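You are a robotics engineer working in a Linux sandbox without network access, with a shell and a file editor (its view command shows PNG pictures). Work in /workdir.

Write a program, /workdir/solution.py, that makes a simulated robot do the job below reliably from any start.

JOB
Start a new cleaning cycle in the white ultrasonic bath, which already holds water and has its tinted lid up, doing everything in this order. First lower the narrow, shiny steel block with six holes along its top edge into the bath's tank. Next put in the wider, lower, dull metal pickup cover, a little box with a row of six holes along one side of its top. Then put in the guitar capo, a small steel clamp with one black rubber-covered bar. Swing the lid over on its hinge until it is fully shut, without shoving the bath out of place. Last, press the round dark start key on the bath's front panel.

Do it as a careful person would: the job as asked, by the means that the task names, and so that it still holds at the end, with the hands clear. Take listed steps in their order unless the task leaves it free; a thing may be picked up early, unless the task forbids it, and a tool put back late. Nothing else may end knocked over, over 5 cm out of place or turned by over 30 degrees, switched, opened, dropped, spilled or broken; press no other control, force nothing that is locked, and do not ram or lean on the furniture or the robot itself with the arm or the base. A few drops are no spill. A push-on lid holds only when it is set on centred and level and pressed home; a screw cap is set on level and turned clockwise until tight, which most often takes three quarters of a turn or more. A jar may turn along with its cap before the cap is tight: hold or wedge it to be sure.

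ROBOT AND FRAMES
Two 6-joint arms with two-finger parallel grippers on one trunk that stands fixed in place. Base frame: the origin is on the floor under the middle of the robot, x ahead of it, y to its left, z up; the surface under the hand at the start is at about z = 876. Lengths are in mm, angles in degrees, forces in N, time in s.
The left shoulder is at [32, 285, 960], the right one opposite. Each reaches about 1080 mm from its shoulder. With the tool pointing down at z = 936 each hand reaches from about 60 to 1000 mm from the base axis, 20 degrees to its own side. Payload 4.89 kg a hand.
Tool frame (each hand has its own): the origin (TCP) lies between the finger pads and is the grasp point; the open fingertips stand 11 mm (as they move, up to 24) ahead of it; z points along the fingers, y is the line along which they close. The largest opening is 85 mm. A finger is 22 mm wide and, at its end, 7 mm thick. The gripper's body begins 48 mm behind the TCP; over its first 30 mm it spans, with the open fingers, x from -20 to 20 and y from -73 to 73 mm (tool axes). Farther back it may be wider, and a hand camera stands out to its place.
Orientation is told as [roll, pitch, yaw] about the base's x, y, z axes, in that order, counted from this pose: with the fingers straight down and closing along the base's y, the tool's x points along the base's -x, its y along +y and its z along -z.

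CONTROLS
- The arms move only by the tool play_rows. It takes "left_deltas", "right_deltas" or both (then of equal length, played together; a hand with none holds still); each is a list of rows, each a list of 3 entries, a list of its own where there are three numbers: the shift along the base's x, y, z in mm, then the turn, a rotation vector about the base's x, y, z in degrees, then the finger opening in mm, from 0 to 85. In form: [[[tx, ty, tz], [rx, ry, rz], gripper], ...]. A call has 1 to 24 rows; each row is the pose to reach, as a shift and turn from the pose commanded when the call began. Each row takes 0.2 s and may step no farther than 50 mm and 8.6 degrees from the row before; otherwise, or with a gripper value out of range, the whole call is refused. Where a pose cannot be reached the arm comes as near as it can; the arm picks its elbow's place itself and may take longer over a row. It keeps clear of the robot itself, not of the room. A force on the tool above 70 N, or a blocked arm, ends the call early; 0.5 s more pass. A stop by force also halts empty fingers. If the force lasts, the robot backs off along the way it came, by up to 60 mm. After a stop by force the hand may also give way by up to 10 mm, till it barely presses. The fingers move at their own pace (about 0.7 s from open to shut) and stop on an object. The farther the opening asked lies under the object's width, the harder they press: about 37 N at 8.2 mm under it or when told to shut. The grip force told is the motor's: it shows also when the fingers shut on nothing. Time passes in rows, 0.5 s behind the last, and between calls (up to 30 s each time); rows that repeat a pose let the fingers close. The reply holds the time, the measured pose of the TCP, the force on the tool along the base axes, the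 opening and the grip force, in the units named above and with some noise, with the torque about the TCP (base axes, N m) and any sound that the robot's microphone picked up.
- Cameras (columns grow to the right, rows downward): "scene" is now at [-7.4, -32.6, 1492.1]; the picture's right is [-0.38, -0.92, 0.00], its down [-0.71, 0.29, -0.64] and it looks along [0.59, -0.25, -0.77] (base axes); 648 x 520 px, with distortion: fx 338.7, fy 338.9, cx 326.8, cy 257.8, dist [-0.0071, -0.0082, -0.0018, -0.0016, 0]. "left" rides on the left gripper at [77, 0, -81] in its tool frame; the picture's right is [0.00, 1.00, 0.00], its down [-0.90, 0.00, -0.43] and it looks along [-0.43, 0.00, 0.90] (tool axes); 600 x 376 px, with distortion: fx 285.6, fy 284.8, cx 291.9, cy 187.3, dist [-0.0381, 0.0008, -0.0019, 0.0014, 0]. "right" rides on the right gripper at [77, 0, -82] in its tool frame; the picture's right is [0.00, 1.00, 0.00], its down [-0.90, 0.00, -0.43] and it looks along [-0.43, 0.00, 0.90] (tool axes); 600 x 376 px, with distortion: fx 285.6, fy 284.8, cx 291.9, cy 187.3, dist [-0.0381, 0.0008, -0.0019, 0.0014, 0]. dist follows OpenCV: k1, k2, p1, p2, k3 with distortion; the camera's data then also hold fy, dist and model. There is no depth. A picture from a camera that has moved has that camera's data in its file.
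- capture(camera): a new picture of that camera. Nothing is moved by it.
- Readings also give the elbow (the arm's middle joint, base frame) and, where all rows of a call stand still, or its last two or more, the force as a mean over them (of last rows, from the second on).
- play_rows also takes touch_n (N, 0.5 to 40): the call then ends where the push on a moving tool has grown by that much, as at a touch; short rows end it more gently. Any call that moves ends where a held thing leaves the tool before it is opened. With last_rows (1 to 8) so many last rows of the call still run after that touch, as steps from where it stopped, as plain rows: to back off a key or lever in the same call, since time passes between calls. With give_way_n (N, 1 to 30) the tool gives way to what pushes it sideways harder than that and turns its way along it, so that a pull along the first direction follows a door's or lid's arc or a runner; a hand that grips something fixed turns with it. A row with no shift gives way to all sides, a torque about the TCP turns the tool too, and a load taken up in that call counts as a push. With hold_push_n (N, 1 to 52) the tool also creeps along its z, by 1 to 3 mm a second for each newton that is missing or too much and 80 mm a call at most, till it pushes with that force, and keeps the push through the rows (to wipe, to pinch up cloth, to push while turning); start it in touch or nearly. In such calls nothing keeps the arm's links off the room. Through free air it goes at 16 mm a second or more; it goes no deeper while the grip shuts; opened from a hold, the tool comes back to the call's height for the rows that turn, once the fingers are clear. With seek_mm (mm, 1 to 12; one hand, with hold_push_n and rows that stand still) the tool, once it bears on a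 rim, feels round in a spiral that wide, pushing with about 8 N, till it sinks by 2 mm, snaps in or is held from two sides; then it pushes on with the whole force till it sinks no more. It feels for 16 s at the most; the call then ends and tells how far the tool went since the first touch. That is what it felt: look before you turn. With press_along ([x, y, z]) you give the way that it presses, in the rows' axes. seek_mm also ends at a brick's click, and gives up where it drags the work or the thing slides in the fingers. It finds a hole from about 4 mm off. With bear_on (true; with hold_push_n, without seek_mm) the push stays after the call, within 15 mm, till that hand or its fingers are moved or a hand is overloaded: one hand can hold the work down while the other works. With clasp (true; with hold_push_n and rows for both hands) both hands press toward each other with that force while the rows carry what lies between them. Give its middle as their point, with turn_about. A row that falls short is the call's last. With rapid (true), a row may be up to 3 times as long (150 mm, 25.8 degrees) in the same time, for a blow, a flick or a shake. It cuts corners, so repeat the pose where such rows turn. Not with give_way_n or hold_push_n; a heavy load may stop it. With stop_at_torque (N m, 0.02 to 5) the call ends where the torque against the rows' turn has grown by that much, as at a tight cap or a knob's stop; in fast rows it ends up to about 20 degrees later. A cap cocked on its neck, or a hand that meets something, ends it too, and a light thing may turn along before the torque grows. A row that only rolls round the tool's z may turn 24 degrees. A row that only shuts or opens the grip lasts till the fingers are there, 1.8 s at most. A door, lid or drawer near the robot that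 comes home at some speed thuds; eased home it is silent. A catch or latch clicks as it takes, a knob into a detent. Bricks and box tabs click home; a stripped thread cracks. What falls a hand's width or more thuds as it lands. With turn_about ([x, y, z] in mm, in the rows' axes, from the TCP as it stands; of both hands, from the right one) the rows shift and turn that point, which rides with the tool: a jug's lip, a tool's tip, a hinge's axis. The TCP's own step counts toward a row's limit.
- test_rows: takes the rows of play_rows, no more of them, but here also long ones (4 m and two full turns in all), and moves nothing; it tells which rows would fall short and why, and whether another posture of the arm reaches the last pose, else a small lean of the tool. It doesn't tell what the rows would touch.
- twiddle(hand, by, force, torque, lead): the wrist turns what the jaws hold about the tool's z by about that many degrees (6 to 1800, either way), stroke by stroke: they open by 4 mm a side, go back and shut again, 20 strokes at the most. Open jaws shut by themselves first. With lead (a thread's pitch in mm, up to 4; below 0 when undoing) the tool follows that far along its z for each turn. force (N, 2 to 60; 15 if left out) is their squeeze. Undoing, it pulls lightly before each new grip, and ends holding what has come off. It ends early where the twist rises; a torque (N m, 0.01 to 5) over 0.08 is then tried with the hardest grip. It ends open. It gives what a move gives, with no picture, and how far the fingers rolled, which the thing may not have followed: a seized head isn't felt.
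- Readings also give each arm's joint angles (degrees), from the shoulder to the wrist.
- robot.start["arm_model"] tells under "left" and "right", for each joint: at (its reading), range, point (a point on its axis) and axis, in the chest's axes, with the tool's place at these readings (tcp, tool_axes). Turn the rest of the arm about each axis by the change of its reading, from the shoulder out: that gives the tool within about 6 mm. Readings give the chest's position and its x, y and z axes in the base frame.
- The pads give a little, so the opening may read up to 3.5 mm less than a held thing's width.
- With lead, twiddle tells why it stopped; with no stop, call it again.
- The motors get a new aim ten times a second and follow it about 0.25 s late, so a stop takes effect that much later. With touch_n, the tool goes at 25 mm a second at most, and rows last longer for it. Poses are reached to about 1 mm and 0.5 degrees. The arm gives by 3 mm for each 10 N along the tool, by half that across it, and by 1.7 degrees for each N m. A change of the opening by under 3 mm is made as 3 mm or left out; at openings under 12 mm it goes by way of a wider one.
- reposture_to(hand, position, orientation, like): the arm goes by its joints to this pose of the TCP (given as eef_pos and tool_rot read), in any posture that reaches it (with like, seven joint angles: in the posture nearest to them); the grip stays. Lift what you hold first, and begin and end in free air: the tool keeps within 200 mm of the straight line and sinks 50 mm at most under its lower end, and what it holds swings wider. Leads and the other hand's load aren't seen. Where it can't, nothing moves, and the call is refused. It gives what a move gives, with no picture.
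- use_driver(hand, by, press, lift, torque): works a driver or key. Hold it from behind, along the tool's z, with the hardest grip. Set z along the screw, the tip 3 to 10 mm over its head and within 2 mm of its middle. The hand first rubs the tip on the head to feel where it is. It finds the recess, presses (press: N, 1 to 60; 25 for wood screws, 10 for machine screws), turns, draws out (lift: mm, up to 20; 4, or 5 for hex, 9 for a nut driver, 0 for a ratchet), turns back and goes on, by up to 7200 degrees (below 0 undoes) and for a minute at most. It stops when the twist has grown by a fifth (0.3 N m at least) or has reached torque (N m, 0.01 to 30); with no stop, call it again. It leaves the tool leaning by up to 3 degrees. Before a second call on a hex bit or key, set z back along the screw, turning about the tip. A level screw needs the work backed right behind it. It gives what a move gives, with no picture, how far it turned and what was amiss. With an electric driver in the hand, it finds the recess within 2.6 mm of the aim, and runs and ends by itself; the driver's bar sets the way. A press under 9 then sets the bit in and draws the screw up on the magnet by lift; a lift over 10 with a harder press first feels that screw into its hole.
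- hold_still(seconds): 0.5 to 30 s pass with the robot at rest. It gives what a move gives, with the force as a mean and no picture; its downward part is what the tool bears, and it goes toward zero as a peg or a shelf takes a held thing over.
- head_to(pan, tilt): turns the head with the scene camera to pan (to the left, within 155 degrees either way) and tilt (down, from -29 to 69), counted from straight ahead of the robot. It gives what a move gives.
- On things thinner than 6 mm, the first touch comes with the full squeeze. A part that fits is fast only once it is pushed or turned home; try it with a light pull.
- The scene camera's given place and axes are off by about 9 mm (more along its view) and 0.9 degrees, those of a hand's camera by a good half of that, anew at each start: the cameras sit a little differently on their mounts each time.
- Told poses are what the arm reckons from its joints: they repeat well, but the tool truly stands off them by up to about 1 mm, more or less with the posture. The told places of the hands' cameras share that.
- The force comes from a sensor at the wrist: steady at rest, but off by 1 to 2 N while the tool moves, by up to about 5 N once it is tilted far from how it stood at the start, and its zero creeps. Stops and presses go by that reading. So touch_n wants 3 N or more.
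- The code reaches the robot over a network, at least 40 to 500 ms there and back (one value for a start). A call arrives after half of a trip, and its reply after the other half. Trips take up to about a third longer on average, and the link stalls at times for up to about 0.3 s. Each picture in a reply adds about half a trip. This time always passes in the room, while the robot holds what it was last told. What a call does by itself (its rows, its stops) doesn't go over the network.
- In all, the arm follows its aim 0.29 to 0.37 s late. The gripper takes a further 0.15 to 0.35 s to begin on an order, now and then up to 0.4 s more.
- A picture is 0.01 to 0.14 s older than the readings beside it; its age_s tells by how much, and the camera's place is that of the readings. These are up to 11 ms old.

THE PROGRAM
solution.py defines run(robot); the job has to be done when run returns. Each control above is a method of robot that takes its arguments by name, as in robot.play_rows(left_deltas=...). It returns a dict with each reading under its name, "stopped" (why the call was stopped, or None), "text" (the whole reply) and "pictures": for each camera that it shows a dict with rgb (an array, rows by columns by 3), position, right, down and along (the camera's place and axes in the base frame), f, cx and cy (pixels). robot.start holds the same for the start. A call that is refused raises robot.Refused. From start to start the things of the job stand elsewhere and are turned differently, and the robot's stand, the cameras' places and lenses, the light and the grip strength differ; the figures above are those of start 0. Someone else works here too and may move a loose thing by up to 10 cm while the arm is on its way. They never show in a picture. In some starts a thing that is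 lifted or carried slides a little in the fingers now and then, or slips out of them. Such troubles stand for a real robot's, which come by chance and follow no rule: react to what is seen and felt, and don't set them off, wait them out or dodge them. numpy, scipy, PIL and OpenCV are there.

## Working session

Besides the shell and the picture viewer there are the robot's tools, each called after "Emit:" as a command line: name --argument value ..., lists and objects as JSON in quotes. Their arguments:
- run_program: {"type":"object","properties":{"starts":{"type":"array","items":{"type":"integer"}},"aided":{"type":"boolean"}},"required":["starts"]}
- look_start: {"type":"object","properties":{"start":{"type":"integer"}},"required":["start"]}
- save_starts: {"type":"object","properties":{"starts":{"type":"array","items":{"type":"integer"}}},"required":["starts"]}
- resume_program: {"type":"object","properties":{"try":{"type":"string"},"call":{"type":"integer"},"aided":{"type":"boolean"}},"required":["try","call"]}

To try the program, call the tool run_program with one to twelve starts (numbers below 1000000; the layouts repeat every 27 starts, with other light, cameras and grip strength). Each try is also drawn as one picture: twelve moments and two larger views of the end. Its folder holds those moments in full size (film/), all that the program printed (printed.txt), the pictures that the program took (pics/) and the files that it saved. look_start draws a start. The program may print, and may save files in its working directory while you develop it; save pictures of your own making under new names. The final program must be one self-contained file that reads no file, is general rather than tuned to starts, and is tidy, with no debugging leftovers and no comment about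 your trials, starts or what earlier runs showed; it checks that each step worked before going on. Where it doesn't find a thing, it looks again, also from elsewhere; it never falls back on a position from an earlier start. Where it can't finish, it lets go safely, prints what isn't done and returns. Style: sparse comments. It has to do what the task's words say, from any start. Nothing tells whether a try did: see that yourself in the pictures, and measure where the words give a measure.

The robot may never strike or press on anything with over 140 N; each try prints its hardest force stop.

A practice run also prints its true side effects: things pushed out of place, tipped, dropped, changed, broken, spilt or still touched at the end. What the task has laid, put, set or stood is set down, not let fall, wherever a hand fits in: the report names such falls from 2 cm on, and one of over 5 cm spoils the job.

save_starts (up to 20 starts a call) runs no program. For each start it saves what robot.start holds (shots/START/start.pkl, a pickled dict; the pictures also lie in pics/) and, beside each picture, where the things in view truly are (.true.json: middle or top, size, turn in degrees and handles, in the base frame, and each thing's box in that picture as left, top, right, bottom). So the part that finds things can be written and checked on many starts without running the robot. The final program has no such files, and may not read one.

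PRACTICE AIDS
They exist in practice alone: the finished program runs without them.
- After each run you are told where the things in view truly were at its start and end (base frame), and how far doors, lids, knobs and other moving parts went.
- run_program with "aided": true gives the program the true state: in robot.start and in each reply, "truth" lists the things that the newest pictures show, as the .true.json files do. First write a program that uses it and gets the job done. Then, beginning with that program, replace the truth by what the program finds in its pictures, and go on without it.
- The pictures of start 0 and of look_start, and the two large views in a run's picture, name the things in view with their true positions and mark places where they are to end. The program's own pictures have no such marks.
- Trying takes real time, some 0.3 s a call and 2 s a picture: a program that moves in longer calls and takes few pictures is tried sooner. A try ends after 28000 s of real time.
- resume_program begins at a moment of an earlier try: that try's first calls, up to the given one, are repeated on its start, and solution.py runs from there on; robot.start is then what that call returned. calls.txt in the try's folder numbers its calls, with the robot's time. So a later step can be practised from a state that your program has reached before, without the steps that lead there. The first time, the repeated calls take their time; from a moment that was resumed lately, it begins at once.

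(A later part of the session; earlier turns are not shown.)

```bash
        if part:
            local = np.abs((points - part.foot) @ about_z(part.yaw)) - np.multiply(part.size, [0.5, 0.5, 1])
            points = points[(local > [9, 17 if part.name == CAPO else 11, 14]).any(1)]
        self.tops, self.ground = points, ground
        columns = np.vstack([points - drop * UP for drop in range(0, 200, 7)])
        self.tree = cKDTree(columns[columns[:, 2] > ground])

    def room(self, target, opening):
        points = gripper_points(opening) @ attitude(*target[3:]).T + target[:3]
        return min(self.tree.query(points, k=[4], distance_upper_bound=40)[0].min(), 40)

    def tallest(self, near, radius):
        heights = np.sort(self.tops[np.linalg.norm(self.tops[:, :2] - near[:2], axis=1) < radius, 2])
        return heights[-20] if len(heights) >= 20 else self.ground


# Hands

class Hand:
    def __init__(self, robot, side):
        self.robot, self.side, self.sign = robot, side, 1 if side == "left" else -1
        self.reading, self.opening, self.mount, self.held = robot.start, 85.0, None, None

    def read(self, name):
        return np.array(self.reading[f"{self.side}_{name}"], float)

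    @property
    def pose(self):
        roll, pitch, yaw = self.read("tool_rot")
        return np.r_[self.read("eef_pos"), yaw, -pitch, roll]

    def rows(self, poses):
        here = self.pose
        turns = [Rotation.from_matrix(attitude(*p[3:]) @ attitude(*here[3:]).T).as_rotvec(degrees=True) for p in poses]
        return {f"{self.side}_deltas": [[(p[:3] - here[:3]).tolist(), rotation.tolist(), float(self.opening)]
                                        for p, rotation in zip(poses, turns)]}

    def path(self, targets, shift, rotation):
        path = []
        for start, end in itertools.pairwise([self.pose, *targets]):
            count = max(np.linalg.norm((end - start)[:3]) / shift, np.linalg.norm((end - start)[3:]) / rotation, 1)
            path += list(np.linspace(start, end, int(np.ceil(count)) + 1)[1:])
        return path

    def reaches(self, *targets):
        if max(abs(target[3]) for target in targets) > 165:
            return False
        return "fall short" not in self.robot.test_rows(**self.rows(self.path(targets, 600, 45)[:24]))["text"]

    def play(self, poses, **options):
        self.reading = self.robot.play_rows(**self.rows(poses), **options)
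        return not self.reading["stopped"] and np.abs(self.pose - poses[-1]).max() < 5

    def move(self, *targets, speed=170.0):
        path = self.path(targets, speed / 5, 7)
        for first in range(0, len(path), 22):
            if not self.play(path[first:first + 22]):
                raise Trouble(f"the {self.side} hand was held up: {self.reading['stopped'] or 'it fell short'}")

    def settle(self, target):
        for _ in range(2):
            if np.abs(self.pose - target).max() > 0.5:
                self.move(target, speed=40)

    def feel(self, *targets, speed=25.0, touch=4.0):
        """Moves gently, and tells whether something stopped it."""
        path = self.path(targets, speed / 5, 3)
        return not all(self.play(path[first:first + 22], touch_n=touch) for first in range(0, len(path), 22))

    def route(self, target):
        height = max(self.pose[2], target[2], NOMINAL_BENCH + 200)
        return at_height(self.pose, max(self.pose[2], NOMINAL_BENCH + 200)), at_height(target, height), target

    def grip(self, opening):
        self.opening = opening
        self.play([self.pose] * 3)

    def holds(self, width):
        return abs(self.read("grip_width") - width) < 3.5

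    def look(self):
        picture = self.robot.capture(camera=self.side)["pictures"][self.side]
        return View(picture, np.zeros(6) if self.mount is None else self.mount, self.read("grip_width"))

    def views_over(self, spot, height, offsets):
        """Pictures of a spot from above, from as upright a pose as the arm allows."""
        self.opening = 85.0
        for lean in (0, 12, 24, 36):
            camera = spot + height * np.array([-np.tan(np.radians(lean + 10)), 0, 1])
            stops = [pose(camera - attitude(0, lean) @ CAMERA_IN_TOOL + [*offset, 0], 0, lean) for offset in offsets]
            if self.reaches(*self.route(stops[0]), *stops[1:]):
                views = []
                for stop in stops:
                    self.move(*([stop] if views else self.route(stop)), stop)
                    views.append(self.look())
                return views
        return []
E
cat > src/d_job.py <<'E'


# The job

STEREO = [(-25, -25), (20, 0), (-25, 25)]
SEARCH_SPOTS = list(itertools.product((360, 580), range(-1000, 700, 240)))


@dataclass
class Hold:
    """A part in the fingers; offset leads from the TCP to its foot, at zero yaw, while the hand leans so."""
    part: Part
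    width: float
    lean: float
    offset: np.ndarray
    turn: float


class Job:
    def __init__(self, robot):
        self.robot, self.bench, self.bath, self.seen = robot, NOMINAL_BENCH, None, {}
        self.main, self.helper = Hand(robot, "left"), Hand(robot, "right")

    def park(self, hand):
        rest = pose([360, hand.sign * 560, self.bench + 370])
        if np.abs(hand.pose - rest).max() > 10:
            hand.move(at_height(hand.pose, max(hand.pose[2], self.bench + 200)), rest)

    def take(self, hand):
        """Clears the other hand away and, the first time, calibrates this one's camera."""
        self.park(self.helper if hand is self.main else self.main)
        for y in (100, 0, 200) if hand is self.main else (430, 300, 150):
            if hand.mount is not None:
                break
            centre, views = np.array([425, hand.sign * y, self.bench]), []
            for dx, dy, z, yaw, lean in ((0, 0, 275, 0, 0), (-40, 60, 225, -70, 0), (60, -40, 205, 0, -30),
                                         (0, -60, 245, 70, 10), (-40, 20, 205, 10, 25)):
                stop = pose(centre + [dx, dy, z], yaw, lean)
                if hand.reaches(stop):
                    hand.move(stop, stop)
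                    views.append(hand.look())
            if len(views) > 3 and (result := calibrate(views, centre)):
                hand.mount = result[0]
                if hand is self.main:
                    self.bench = result[1]
                for view in views:
                    self.seen.update({part.name: part.foot for part in find_boxes([view], centre, 380)})
        if hand.mount is None:
            raise Trouble(f"the {hand.side} camera could not be calibrated")
        return hand

    def nearer_hand(self, spot):
        return self.main if spot[1] * self.main.sign > -330 else self.helper

    # The bath

    def search_bath(self, lid_up=True):
        hand = self.take(self.main)
        hand.opening = 85.0
        for y, yaw in ((150, 0), (250, 20), (0, -20), (-250, -20)):
            stop = pose([480, y * hand.sign, self.bench + 285], yaw * hand.sign, 35)
            if hand.reaches(*hand.route(stop)):
                hand.move(*hand.route(stop), stop)
                match, bath = find_bath(hand.look(), self.bench, lid_up)
                if match > 0.3:
                    self.bath = bath
                    hand.move(*[bath.pose([-230, 0, 215], 25)] * 2)
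                    if self.sight_bath(0.5, lid_up):
                        return
        raise Trouble("the bath is not to be seen")

    def sight_bath(self, least, lid_up=True, view=None):
        match, bath = find_bath(view or self.main.look(), self.bench, lid_up, self.bath)
        if match > least:
            self.bath = bath
        return match > least

    def least_lean(self, leans, route):
        for lean in leans:
            if self.main.reaches(*route(lean)):
                return lean
        raise Trouble("the bath is out of reach")

    def tank_lean(self):
        return self.least_lean(range(23, 38, 2), lambda lean: [self.bath.pose(point, lean) for point in (
            [-200, 0, 200], [15, 50, 175], [15, -30, 150], [15, -30, 75])])

    # Finding and taking parts

    def search(self, name):
        near = self.seen.pop(name, np.array([450, self.helper.sign * 700 * (name == CAPO), self.bench]))
        for spot in sorted(SEARCH_SPOTS, key=lambda spot: np.linalg.norm(spot - near[:2])):
            spot = np.array([*spot, self.bench])
            views = self.take(self.nearer_hand(spot)).views_over(spot, 375, [(0, 0)])
            if views and (part := find_part(name, views, spot, 330)):
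                self.seen[name] = part.foot
                return
        raise Trouble(f"the {name} is not to be seen")

    def inspect(self, name, hand):
        spot = np.r_[self.seen[name][:2], self.bench]
        views = self.take(hand).views_over(spot, 335, STEREO)
        part = find_part(name, views, spot, 200) if views else None
        if part:
            self.seen[name] = part.foot
            if np.linalg.norm((part.foot - spot)[:2]) < 45:
                return part, Clutter(surface_points(views, self.bench), part.foot[2], part)
        else:
            self.search(name)
        return None, None

    def plan(self, hand, part, clutter, choices, leans):
        options = []
        for (rank, grip), reverse, lean in itertools.product(enumerate(choices), (False, True), leans):
            target = grasp_pose(part, grip, reverse, lean)
            room = clutter.room(target, grip.width + grip.play)
            if room > 2.5:
                options.append((5 * rank + 0.03 * abs(target[3]) + 0.1 * lean - min(room, 16), target, (grip, reverse, lean)))
        for _, target, option in sorted(options, key=lambda option: option[0]):
            if hand.reaches(*hand.route(shifted(target, -6 * UP))):
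                return option
        return None

    def pick(self, hand, part, grip, reverse, lean):
        hand.opening = grip.width + grip.play
        above = shifted(grasp_pose(part, grip, reverse, lean), 55 * UP)
        hand.move(*hand.route(above), above)
        close = find_part(part.name, [hand.look()], part.foot, 70)
        period = 180 if part.name == BLOCK else 360
        if not close or np.linalg.norm((close.foot - part.foot)[:2]) > 9 or abs(wrap(close.yaw - part.yaw, period)) > 9:
            raise Trouble(f"the {part.name} is not where it was")
        part = replace(part, foot=np.r_[close.foot[:2], part.foot[2]], yaw=part.yaw + wrap(close.yaw - part.yaw, period))
        target = grasp_pose(part, grip, reverse, lean)
        hand.settle(shifted(target, 55 * UP))
        touched = hand.feel(shifted(target, 5 * UP if grip.bite < 5 else 0))
        if grip.bite < 5 and not touched:
            hand.feel(shifted(target, -8 * UP), speed=6, touch=3)
            sunk = hand.pose[2] + heel(hand.opening, lean)[2] - part.foot[2]
            touched = sunk > 5.5
            if not touched:
                part = replace(part, foot=part.foot + sunk * UP)
                hand.move(shifted(target, sunk * UP), speed=30)
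        if touched:
            raise Trouble(f"the fingers met something beside the {part.name}")
        hand.grip(0)
        if not hand.holds(grip.width):
            hand.grip(grip.width + grip.play)
            raise Trouble(f"the grip on the {part.name} missed")
        here = hand.pose
        offset = (part.foot - here[:3]) @ about_z(here[3])
        offset[1] = (part.foot - target[:3]) @ about_z(target[3])[:, 1]
        hand.held = Hold(part, grip.width, lean, offset, part.yaw - target[3])

    def carry(self, hand, *targets, speed=150.0):
        try:
            hand.move(*targets, speed=speed)
        finally:
            self.check_hold(hand)

    def check_hold(self, hand):
        held = hand.held
        if not hand.holds(held.width):
            self.seen[held.part.name], hand.held = np.r_[hand.pose[:2], self.bench], None
            raise Trouble(f"the {held.part.name} slipped out")

    def lift(self, hand, clutter):
        part = hand.held.part
        rise = max(65, clutter.tallest(part.foot, 140) + 30 - part.foot[2])
        self.carry(hand, shifted(hand.pose, 15 * UP), speed=40)
        self.carry(hand, shifted(hand.pose, (rise - 15) * UP), speed=100)

    def free_spot(self, hand):
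        middle = np.array([390.0, 0.0, self.bench])
        views = hand.views_over(middle, 335, STEREO)
        if not views:
            raise Trouble("the middle of the bench is out of reach")
        clutter = Clutter(surface_points(views, self.bench), self.bench)
        spots = (level_grid(np.zeros(3), 60, 10) * [1, 2, 1] + middle).reshape(-1, 3)
        room = np.minimum(clutter.tree.query(spots, k=[25])[0][:, 0], 130)
        return spots[np.argmax(room - 0.1 * np.linalg.norm(spots - middle, axis=1))]

    def set_down(self, hand, spot):
        held = hand.held
        for yaw in sorted(wrap(np.array([0, 180, 45, -45, 135, -135]) - held.turn), key=abs):
            target = pose(spot - about_z(yaw) @ held.offset, yaw, held.lean)
            over = at_height(target, max(hand.pose[2], target[2] + 75))
            if hand.reaches(at_height(hand.pose, over[2]), over, target):
                break
        self.carry(hand, at_height(hand.pose, over[2]), over, shifted(target, 35 * UP))
        if not hand.feel(shifted(target, 9 * UP), touch=3):
            hand.feel(shifted(target, -8 * UP), speed=8, touch=3)
        hand.grip(held.width + 16)
        self.seen[held.part.name], hand.held = spot, None
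        hand.move(shifted(hand.pose, 40 * UP), speed=60)

    def fetch(self, name, lean):
        """Ends with the part in the main hand, held across and at the lean that the tank needs."""
        hand = None
        for _ in range(6):
            if name not in self.seen:
                self.search(name)
            hand = hand or self.nearer_hand(self.seen[name])
            part, clutter = self.inspect(name, hand)
            if not part:
                hand = None
            elif hand is self.main and (option := self.plan(hand, part, clutter, grips(part)[:1], [lean])):
                self.pick(hand, part, *option)
                return self.lift(hand, clutter)
            elif option := self.plan(hand, part, clutter, grips(part), (0, 8, 16, 24)):
                spot = self.free_spot(hand)
                self.pick(hand, part, *option)
                self.lift(hand, clutter)
                self.set_down(hand, spot)
                hand = None
            else:
                hand = self.helper if hand is self.main else self.main
        raise Trouble(f"no way to take the {name}")

    # The steps

    def lower(self, end):
        """Sets the held part on the tank's floor, toward one end of it or in its middle."""
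        hand, held = self.main, self.main.held
        y = end * (48 if held.width < 25 else 12) if end else 5

        def foot_at(x, z, aside=0):
            return self.bath.pose(np.array([x, y + aside, z]) - held.offset, held.lean)

        front = foot_at(-150, 125)
        halfway = np.r_[hand.pose[:3] + 0.45 * (front - hand.pose)[:3], front[3:]]
        self.carry(hand, at_height(halfway, max(halfway[2], hand.pose[2])), front, front)
        if not self.sight_bath(0.25):
            raise Trouble("the bath is not where it was")
        self.carry(hand, foot_at(-125, 120), foot_at(0, 116), speed=90)
        if not self.sight_bath(0.4):
            raise Trouble("the tank is not where it was")
        for aside in (0, -3 * (end or -1), 3 * (end or -1)):
            hand.settle(foot_at(0, 116, aside))
            if not hand.feel(foot_at(0, TANK_FLOOR + 9, aside)):
                hand.feel(foot_at(0, TANK_FLOOR - 9, aside), speed=8, touch=3)
            self.check_hold(hand)
            height = self.bath.local(hand.pose)[2] + held.offset[2] - TANK_FLOOR
            if height < (7 if aside == 0 else 19):
                break
            self.carry(hand, foot_at(0, 116, aside), speed=60)
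        else:
            raise Trouble(f"the {held.part.name} did not go down into the tank")
        hand.grip(held.width + 5)
        hand.held = None
        if end and held.width >= 25:
            self.nudge(end, held.lean)
        hand.move(at_height(hand.pose, self.bench + TANK_RIM + 12 - heel(0, held.lean)[2]), speed=60)

    def nudge(self, end, lean):
        """Slides a wide part to the tank's end with shut fingers, which leaves the middle free."""
        def heel_at(y, z):
            return self.bath.pose(np.array([-7, end * y, TANK_FLOOR + z]) - heel(0, lean), lean)

        hand = self.main
        hand.move(at_height(hand.pose, heel_at(0, 26)[2]), speed=40)
        hand.grip(0)
        if not hand.feel(heel_at(-24, 26), heel_at(-24, 6)):
            hand.feel(heel_at(23, 6), speed=20, touch=3.5)
        hand.move(shifted(hand.pose, about_z(self.bath.yaw) @ [0, -6 * end, 6]), speed=40)

    def overview(self):
        hand = self.main
        hand.opening = 85.0
        stop = self.bath.pose([-120, 0, 280], 45)
        hand.move(*([self.bath.pose([-80, 0, 190], hand.pose[4])] if hand.pose[2] < self.bench + 190 else []), stop, stop)
        return hand.look()

    def load(self, name, end):
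        if not self.bath:
            self.search_bath()
        self.fetch(name, self.tank_lean())
        self.lower(end)
        self.overview()

    def shut_lid(self):
        def heel_at(angle, radius, lean):
            return self.bath.pose(HINGE + turn([0, angle, 0]) @ [-radius, 58, 0] - heel(0, lean), lean)

        hand, view = self.take(self.main), self.overview()
        if self.sight_bath(0.75, view=view):
            angle = lid_angle(view, self.bath, np.arange(40, 104, 0.5))[1]
            lean = self.least_lean(range(45, 72, 3), lambda lean: [
                heel_at(angle - 10, 170, lean), heel_at(angle + 17, 160, lean), heel_at(angle + 19, 120, lean)])
            hand.grip(0)
            hand.move(heel_at(angle - 10, 165, lean), heel_at(angle + 14, 152, lean), heel_at(angle + 16, 120, lean), speed=100)
            hand.move(*[heel_at(step, 118, lean) for step in np.linspace(angle + 6, 10, 9)], speed=40)
            hand.feel(heel_at(-2, 118, lean), speed=6, touch=3)
            hand.move(shifted(hand.pose, 30 * UP), speed=60)
        hand.opening = 85.0
        hand.move(*[self.bath.pose([-110, 0, 200], 30)] * 2)
        view = hand.look()
        if not self.sight_bath(0.4, False, view):
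            self.search_bath(False)
            raise Trouble("the bath is not where it was")
        match, angle = lid_angle(view, self.bath, np.arange(-4, 40, 0.5))
        if match < 0.62 or angle > 2:
            raise Trouble("the lid is not shut")

    def press_key(self):
        lean, yaw = 35, -12
        corner = about_z(yaw) @ attitude(0, lean) @ [-11, 5, tip_length(0)]

        def corner_at(depth):
            return self.bath.pose(KEY + [depth, 0, 0] - corner, lean, yaw)

        hand = self.take(self.main)
        hand.move(*[self.bath.pose([-160, -20, 150], 35)] * 2)
        if not self.sight_bath(0.4, False):
            self.search_bath(False)
            raise Trouble("the bath is not where it was")
        hand.grip(0)
        hand.move(shifted(corner_at(-30), 40 * UP), corner_at(-25), speed=70)
        hand.settle(corner_at(-25))
        clicked = False
        if not hand.feel(corner_at(-5), speed=12, touch=3):
            hand.play([corner_at(-5)] * 3)
            free = hand.read("wrist_force")
            for depth in np.arange(-4, 6, 0.6):
                hand.play([corner_at(depth)] * 3)
                push = (free - hand.read("wrist_force")) @ about_z(self.bath.yaw)[:, 0]
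                clicked = "click" in hand.reading["text"]
                if clicked:
                    hand.play([corner_at(depth + 0.9)] * 3)
                if clicked or push > 4:
                    break
        hand.move(corner_at(-30), shifted(corner_at(-40), 60 * UP), self.bath.pose([-200, 0, 200], 30), speed=80)
        if not clicked:
            raise Trouble("the key did not click")

    def recover(self):
        """Brings both hands up into free air, and what they hold back onto the bench."""
        for hand in (self.main, self.helper):
            if hand.pose[2] < self.bench + 150:
                hand.move(at_height(hand.pose, self.bench + 160), speed=60)
            if self.bath and self.bath.local(hand.pose)[0] > -200 and abs(self.bath.local(hand.pose)[1]) < 200:
                hand.move(shifted(hand.pose, about_z(self.bath.yaw) @ [-220 - self.bath.local(hand.pose)[0], 0, 0]), speed=90)
            if hand.held:
                self.set_down(hand, hand.held.part.foot)

    def attempt(self, step, tries):
        for _ in range(tries):
            try:
                self.recover()
                step()
                return True
            except (Trouble, self.robot.Refused) as trouble:
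                print(f"Trouble: {trouble}.")
        return False

    def leave(self):
        self.main.opening = self.helper.opening = 85.0
        self.park(self.main)
        self.park(self.helper)


def run(robot):
    job = Job(robot)
    steps = [("putting in the block", lambda: job.load(BLOCK, 1), 7), ("putting in the cover", lambda: job.load(COVER, -1), 7),
             ("putting in the capo", lambda: job.load(CAPO, 0), 7), ("shutting the lid", job.shut_lid, 4),
             ("pressing the start key", job.press_key, 3)]
    while steps and job.attempt(*steps[0][1:]):
        steps.pop(0)
    job.attempt(job.leave, 3)
    print("Not done: " + ", ".join(step[0] for step in steps) + "." if steps else "Done.")
E
cat > src/z_dev.py <<'E'


import pickle, sys, time
class Spy:
    def __init__(self, robot):
        self.r, self.start, self.Refused, self.log, self.last, self.T = robot, robot.start, robot.Refused, [], {}, {}
        self.f = open("trace.txt", "w"); self.n = 0; self.t = 0
        self.last = {k: v for k, v in robot.start.items() if k not in ("pictures", "truth", "text")}
    def say(self, *a): print(*a, file=self.f, flush=True)
    def tag(self):
        f, names = sys._getframe(2), []
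        while f:
            if "self" in f.f_locals and isinstance(f.f_locals["self"], Job) and f.f_code.co_name not in ("attempt", "carry"): names.append(f.f_code.co_name)
            f = f.f_back
        return "<".join(names[:2])
    def note(self, r):
        for t in r.get("truth") or []:
            if t["name"] in ("tremolo block", "pickup cover", "capo", "ultrasonic bath", "bath lid", "start key"):
                s = (t["centre"], t.get("yaw"), t.get("tilt"), t.get("now"))
                if self.T.get(t["name"]) != s: self.say("      TRUE", t["name"], *[x for x in s if x is not None])
                self.T[t["name"]] = s
    def test_rows(self, **k):
        r = self.r.test_rows(**k); self.n += 1
        if "short" in r["text"]: self.say("   test", self.tag(), r["text"][:110])
        return r
    def play_rows(self, **k):
        r = self.r.play_rows(**k); self.n += 1; s = "left" if "left_deltas" in k else "right"
        self.last.update({k: v for k, v in r.items() if k not in ("pictures", "truth", "text")})
        heard = [l for l in r["text"].split("\n") if l.startswith("heard")]
        self.say(f"#{self.n} {r['t']:.1f} {self.tag()} {s[0]}", r[s + "_eef_pos"], r[s + "_tool_rot"], "F", r[s + "_wrist_force"], "w", r[s + "_grip_width"], r[s + "_grasp_force"], (r["stopped"] or "")[:150], *heard)
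        self.note(r)
        return r
    def capture(self, camera):
        r = self.r.capture(camera=camera); self.n += 1
        self.say(f"#{self.n} pic {len(self.log)} {self.tag()}"); self.note(r)
        hand = [h for h in (JOB.main, JOB.helper) if h.side == camera][0]
        self.log.append(dict(tag=self.tag(), camera=camera, pic=r["pictures"][camera], truth=r.get("truth"), reading=dict(self.last), mount=hand.mount, z=JOB.bench,
                             held=hand.held and dict(vars(hand.held), part=vars(hand.held.part)), bath=JOB.bath and vars(JOB.bath)))
        return r
    def __getattr__(self, n): return getattr(self.r, n)

def brief(x):
    if isinstance(x, (tuple, list)): return "(" + " ".join(brief(v) for v in x) + ")"
    if hasattr(x, "__dataclass_fields__"): return brief(list(vars(x).values()))
    if isinstance(x, (np.ndarray, float, np.floating)): return str(np.round(x, 2))
    return str(x)

def spied(f, name):
    def g(*a, **k):
        r = f(*a, **k); SPY.say("   ", name, brief(r)); return r
    return g

real_run, real_init = run, Job.__init__
def init(self, robot):
    global JOB
    JOB = self; real_init(self, robot)
Job.__init__ = init
for n in [n for n in ("calibrate", "find_part", "find_bath", "lid_angle", "pose_in_hand", "find_fallen") if n in globals()]: globals()[n] = spied(globals()[n], n)
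for n in ("plan", "free_spot", "least_lean"): setattr(Job, n, spied(getattr(Job, n), n))
Clutter.room = spied(Clutter.room, "room")
real_trouble = Trouble.__init__
Trouble.__init__ = lambda self, m: (SPY.say("!!! TROUBLE", m), real_trouble(self, m))[1]

def run(robot):
    global SPY
    np.set_printoptions(suppress=True, linewidth=200)
    SPY = Spy(robot)
    try: real_run(SPY)
    finally: pickle.dump(dict(start=robot.start, log=SPY.log), open("log.pkl", "wb"))
E
cat > mk.sh <<'E'
#!/bin/bash
cd /workdir
cat src/a_head.py src/b_vision.py src/c_hand.py src/d_job.py > dev/core.py
if [ "$1" = final ]; then cp dev/core.py solution.py; else cat dev/core.py src/z_dev.py > solution.py; fi
python -c "import ast;ast.parse(open('solution.py').read())" && wc -l solution.py
E
chmod +x mk.sh; ./mk.sh; cat > dev/tplan.py <<'E'
from data import *
from core import *
G={}
for e in entries('stereo (capo|block)','runs/007*'): G.setdefault((e['id'].split(':')[0],e['tag']),[]).append(e)
for k,es in G.items():
    V=[View(e['pic'],e['mount'],e['open']) for e in es]; name=CAPO if 'capo' in k[1] else BLOCK
    T=es[0]['T']['capo' if name==CAPO else 'tremolo block']; t=time.time()
    part=find_part(name,V,np.r_[T['centre'][:2],876.],200); cl=Clutter(surface_points(V,876),part.foot[2],part); print(k,part,T['centre'],cl.tallest(part.foot,140),time.time()-t)
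    for g in grips(part):
        for rev in (0,1): print('  ',round(grasp_pose(part,g,rev,0)[3]),[round(float(cl.room(grasp_pose(part,g,rev,l),g.width+g.play)),1) for l in (0,8,16,24)])
E
python dev/tplan.py
```

```text
1068 solution.py
('start22', 'stereo capo') Part(name='capo', foot=array([ 402.61, -496.98,  881.79]), yaw=np.float64(-41.56725310817791), size=(74, 39, 10), flipped=False) [401.0, -499.0, 885.0] 926.4395548686234 5.1428985595703125
   -42 [23.1, 27.4, 28.6, 29.1]
   138 [23.1, 20.6, 17.4, 13.4]
   -82 [21.5, 27.1, 28.1, 29.3]
   98 [21.5, 17.9, 14.5, 10.5]
('start22', 'stereo block') Part(name='steel block', foot=array([235.29, 365.06, 875.42]), yaw=np.float64(111.29476522910522), size=(70, 14, 36), flipped=False) [235.0, 366.0, 894.0] 1011.2421485567684 3.2193613052368164
   111 [21.7, 16.3, 5.9, 5.9]
   -69 [19.7, 16.2, 12.7, 6.7]
('start3', 'stereo capo') Part(name='capo', foot=array([ 627.65, -845.7 ,  881.35]), yaw=np.float64(-97.5078538873409), size=(74, 39, 10), flipped=False) [624.0, -843.0, 885.0] 991.2211746934948 5.215343952178955
   -98 [2.3, 2.2, 2.3, 2.5]
   82 [2.3, 2.3, 2.2, 2.2]
   -138 [7.1, 3.2, 2.3, 2.1]
   42 [7.1, 7.0, 6.4, 5.9]
('start3', 'stereo block') Part(name='steel block', foot=array([ 331.75, -138.16,  876.41]), yaw=np.float64(39.739455721078684), size=(70, 14, 36), flipped=False) [331.0, -140.0, 894.0] 908.4865381683644 3.787813186645508
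   40 [18.8, 20.5, 22.0, 22.7]
   -140 [18.8, 20.4, 22.8, 25.1]
```

```bash
cd /workdir && ls . src dev runs && cat mk.sh && wc -l src/*.py && cat src/a_head.py src/c_hand.py
```

```text
.:
dev
mk.sh
pics
runs
shots
solution.py
src
start0
v

dev:
aided1.py
ba.py
base.py
cal.pkl
cam.py
core.py
data.py
fitbath.py
grip.py
kin.py
mont.py
motion.py
near.py
ov1.py
ov2.py
ov3.py
show.py
summ.py
summ2.py
tbath.py
tcal.py
tcapo.py
tile.py
tout.py
tplan.py
trow.py
tslide.py
tster.py
vcapo.py
vcapo2.py
vision.py

runs:
003_start1
004_start1
005_start0
006_start11
006_start19
006_start2
006_start22
006_start3
006_start7
007_start22
007_start3

src:
a_head.py
b_vision.py
c_hand.py
d_job.py
z_dev.py
#!/bin/bash
cd /workdir
cat src/a_head.py src/b_vision.py src/c_hand.py src/d_job.py > dev/core.py
if [ "$1" = final ]; then cp dev/core.py solution.py; else cat dev/core.py src/z_dev.py > solution.py; fi
python -c "import ast;ast.parse(open('solution.py').read())" && wc -l solution.py
  114 src/a_head.py
  374 src/b_vision.py
  142 src/c_hand.py
  369 src/d_job.py
   69 src/z_dev.py
 1068 total
"""Loads the ultrasonic bath with the block, the pickup cover and the capo, shuts its lid and presses start.

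Lengths are in mm and angles in degrees. A hand pose is (x, y, z, yaw, lean, roll); with lean the fingers
point ahead. The bath's frame stands on the bench under its middle, x toward its back and y to the left.
"""
import functools
import itertools
from dataclasses import dataclass, replace

import cv2
import numpy as np
from scipy import ndimage
from scipy.optimize import least_squares, minimize
from scipy.spatial import cKDTree
from scipy.spatial.transform import Rotation

BLOCK, COVER, CAPO = "steel block", "pickup cover", "capo"
SIZES = {BLOCK: (70, 14, 36), COVER: (70, 38, 18), CAPO: (74, 39, 10)}
HOLE_PITCH, COVER_HOLES_Y = 10.5, 9.3
CAPO_STEEL = [([(-35, -17.5), (9.5, -18.4)], 2.8), ([(-22, -14), (-22.5, -25)], 3.2), ([(-24.5, -27.7), (-21, -27.7)], 6),
              ([(-31, -17), (-30.3, -8), (-28.5, 0), (-25.5, 7), (-21.5, 12.5), (-16, 16), (-11, 17), (-9, 16.7)], 2.8),
              ([(-29, 9.5), (-25.5, 7), (-18, 0.3), (-10, -4.5), (0, -8), (8, -9), (14, -8.8)], 2.8)]
CAPO_RUBBER = [([(-5, 14.4), (14, 2), (32.8, -13.7)], 7.3)]
CAPO_LINES_Z = 7.0

KEY = np.array([-70.0, -50.0, 25.7])
DISPLAY = np.array([-67.5, 30.0, 25.0])
HINGE = np.array([68.0, 0.0, 108.0])
TANK_FLOOR, TANK_RIM = 49.0, 105.0

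NOMINAL_BENCH = 876.0
CAMERA_IN_TOOL = np.array([77.0, 0.0, -81.0])
UP = np.array([0.0, 0.0, 1.0])


class Trouble(Exception):
    pass


# Geometry

def turn(vector):
    return Rotation.from_rotvec(np.radians(vector)).as_matrix()


def about_z(angle):
    return turn([0, 0, angle])


def heading(vector):
    return float(np.degrees(np.arctan2(vector[1], vector[0])))


def wrap(angle, period=360):
    return (angle + period / 2) % period - period / 2


def attitude(yaw, lean, roll=0.0):
    return Rotation.from_euler("xyz", [roll, -lean, yaw], degrees=True).as_matrix() @ np.diag([-1.0, 1.0, -1.0])


def pose(point, yaw=0.0, lean=0.0):
    return np.array([*point, yaw, lean, 0.0], float)


def shifted(start, shift):
    return np.r_[start[:3] + shift, start[3:]]


def at_height(start, z):
    return np.r_[start[:2], z, start[3:]]


def tip_length(opening):
    return 23.7 - 57 * (1 - np.sqrt(1 - ((opening / 2 - 6) / 57) ** 2))


def heel(opening, lean):
    """From the TCP to the lowest edge of the fingertips, at zero yaw."""
    return attitude(0, lean) @ [11, 0, tip_length(opening)]


def level_grid(centre, half, step):
    ticks = np.arange(-half, half + step / 2, step)
    x, y = np.meshgrid(ticks, ticks)
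    return np.stack([x, y, 0 * x], -1) + centre


def lying(yaw, flipped=False):
    return about_z(yaw) @ turn([180 * flipped, 0, 0])


@dataclass
class Part:
    name: str
    foot: np.ndarray
    yaw: float
    size: tuple
    flipped: bool = False


@dataclass
class Bath:
    foot: np.ndarray
    yaw: float

    def point(self, local):
        return self.foot + about_z(self.yaw) @ local

    def local(self, point):
        return (point[:3] - self.foot) @ about_z(self.yaw)

    def pose(self, local, lean, yaw=0.0):
        return pose(self.point(local), self.yaw + yaw, lean)


# Grasps

@dataclass
class Grip:
    """Where the pads take a part, in its own frame; bite is the height of their lowest edge over its foot."""
    point: tuple
    angle: float
    width: float
    bite: float
    play: float = 18.0
    creep: float = 6.0


def grips(part):
    """The first grip lies across the part, as the tank needs it; others only serve to move it."""
    if part.name == CAPO:
        return [Grip((-7, 0), 0, 39, 1.5), Grip((33, -13.9), -40, 7.3, 1.5, play=11, creep=0)]
    return [Grip((0, 0), 0, part.size[1], max(2.0, part.size[2] - 11))]


def grasp_pose(part, grip, reverse, lean):
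    axes = lying(part.yaw, part.flipped)
    yaw = wrap(heading(axes @ about_z(grip.angle)[:, 0]) + 180 * reverse)
    lowest = np.array([grip.creep * min(1, lean / 20) - 11, 0, grip.bite])
    return pose(part.foot + axes @ [*grip.point, 0] + about_z(yaw) @ (lowest - heel(grip.width, lean)), yaw, lean)


@functools.cache
def gripper_points(opening):
    gap, tip = opening / 2, tip_length(opening)
    boxes = [(-11, 11, gap, gap + 7.5, tip - 6.5, tip), (-11, 11, gap, gap + 13.5, -20, tip - 6.5),
             (-17, 17, gap, gap + 32, -45, -20), (-20, 20, 0, 72, -100, -45), (-40, 40, 0, 40, -190, -100),
             (20, 100, 0, 22, -118, -82), (-55, -20, 0, 14, -122, -82)]
    points = np.array([point for box in boxes for point in itertools.product(
        *(np.linspace(low, high, 2 + int((high - low) / 9)) for low, high in zip(box[::2], box[1::2])))])
    return np.vstack([points, points * [1, -1, 1]])


class Clutter:
    """Whatever stands about a part, taken as solid down to the ground."""

    def __init__(self, points, ground, part=None):
        points = points[points[:, 2] > ground + 8]
        if part:
            local = np.abs((points - part.foot) @ about_z(part.yaw)) - np.multiply(part.size, [0.5, 0.5, 1])
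            points = points[(local > [9, 17 if part.name == CAPO else 11, 14]).any(1)]
        self.tops, self.ground = points, ground
        columns = np.vstack([points - drop * UP for drop in range(0, 200, 7)])
        self.tree = cKDTree(columns[columns[:, 2] > ground])

    def room(self, target, opening):
        points = gripper_points(opening) @ attitude(*target[3:]).T + target[:3]
        return min(self.tree.query(points, k=[4], distance_upper_bound=40)[0].min(), 40)

    def tallest(self, near, radius):
        heights = np.sort(self.tops[np.linalg.norm(self.tops[:, :2] - near[:2], axis=1) < radius, 2])
        return heights[-20] if len(heights) >= 20 else self.ground


# Hands

class Hand:
    def __init__(self, robot, side):
        self.robot, self.side, self.sign = robot, side, 1 if side == "left" else -1
        self.reading, self.opening, self.mount, self.held = robot.start, 85.0, None, None

    def read(self, name):
        return np.array(self.reading[f"{self.side}_{name}"], float)

    @property
    def pose(self):
        roll, pitch, yaw = self.read("tool_rot")
        return np.r_[self.read("eef_pos"), yaw, -pitch, roll]

    def rows(self, poses):
        here = self.pose
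        turns = [Rotation.from_matrix(attitude(*p[3:]) @ attitude(*here[3:]).T).as_rotvec(degrees=True) for p in poses]
        return {f"{self.side}_deltas": [[(p[:3] - here[:3]).tolist(), rotation.tolist(), float(self.opening)]
                                        for p, rotation in zip(poses, turns)]}

    def path(self, targets, shift, rotation):
        path = []
        for start, end in itertools.pairwise([self.pose, *targets]):
            count = max(np.linalg.norm((end - start)[:3]) / shift, np.linalg.norm((end - start)[3:]) / rotation, 1)
            path += list(np.linspace(start, end, int(np.ceil(count)) + 1)[1:])
        return path

    def reaches(self, *targets):
        if max(abs(target[3]) for target in targets) > 165:
            return False
        return "fall short" not in self.robot.test_rows(**self.rows(self.path(targets, 600, 45)[:24]))["text"]

    def play(self, poses, **options):
        self.reading = self.robot.play_rows(**self.rows(poses), **options)
        return not self.reading["stopped"] and np.abs(self.pose - poses[-1]).max() < 5

    def move(self, *targets, speed=170.0):
        path = self.path(targets, speed / 5, 7)
        for first in range(0, len(path), 22):
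            if not self.play(path[first:first + 22]):
                raise Trouble(f"the {self.side} hand was held up: {self.reading['stopped'] or 'it fell short'}")

    def settle(self, target):
        for _ in range(2):
            if np.abs(self.pose - target).max() > 0.5:
                self.move(target, speed=40)

    def feel(self, *targets, speed=25.0, touch=4.0):
        """Moves gently, and tells whether something stopped it."""
        path = self.path(targets, speed / 5, 3)
        return not all(self.play(path[first:first + 22], touch_n=touch) for first in range(0, len(path), 22))

    def route(self, target):
        height = max(self.pose[2], target[2], NOMINAL_BENCH + 200)
        return at_height(self.pose, max(self.pose[2], NOMINAL_BENCH + 200)), at_height(target, height), target

    def grip(self, opening):
        self.opening = opening
        self.play([self.pose] * 3)

    def holds(self, width):
        return abs(self.read("grip_width") - width) < 3.5

    def look(self):
        picture = self.robot.capture(camera=self.side)["pictures"][self.side]
        return View(picture, np.zeros(6) if self.mount is None else self.mount, self.read("grip_width"))

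    def views_over(self, spot, height, offsets):
        """Pictures of a spot from above, from as upright a pose as the arm allows."""
        self.opening = 85.0
        for lean in (0, 12, 24, 36):
            camera = spot + height * np.array([-np.tan(np.radians(lean + 10)), 0, 1])
            stops = [pose(camera - attitude(0, lean) @ CAMERA_IN_TOOL + [*offset, 0], 0, lean) for offset in offsets]
            if self.reaches(*self.route(stops[0]), *stops[1:]):
                views = []
                for stop in stops:
                    self.move(*([stop] if views else self.route(stop)), stop)
                    views.append(self.look())
                return views
        return []
```

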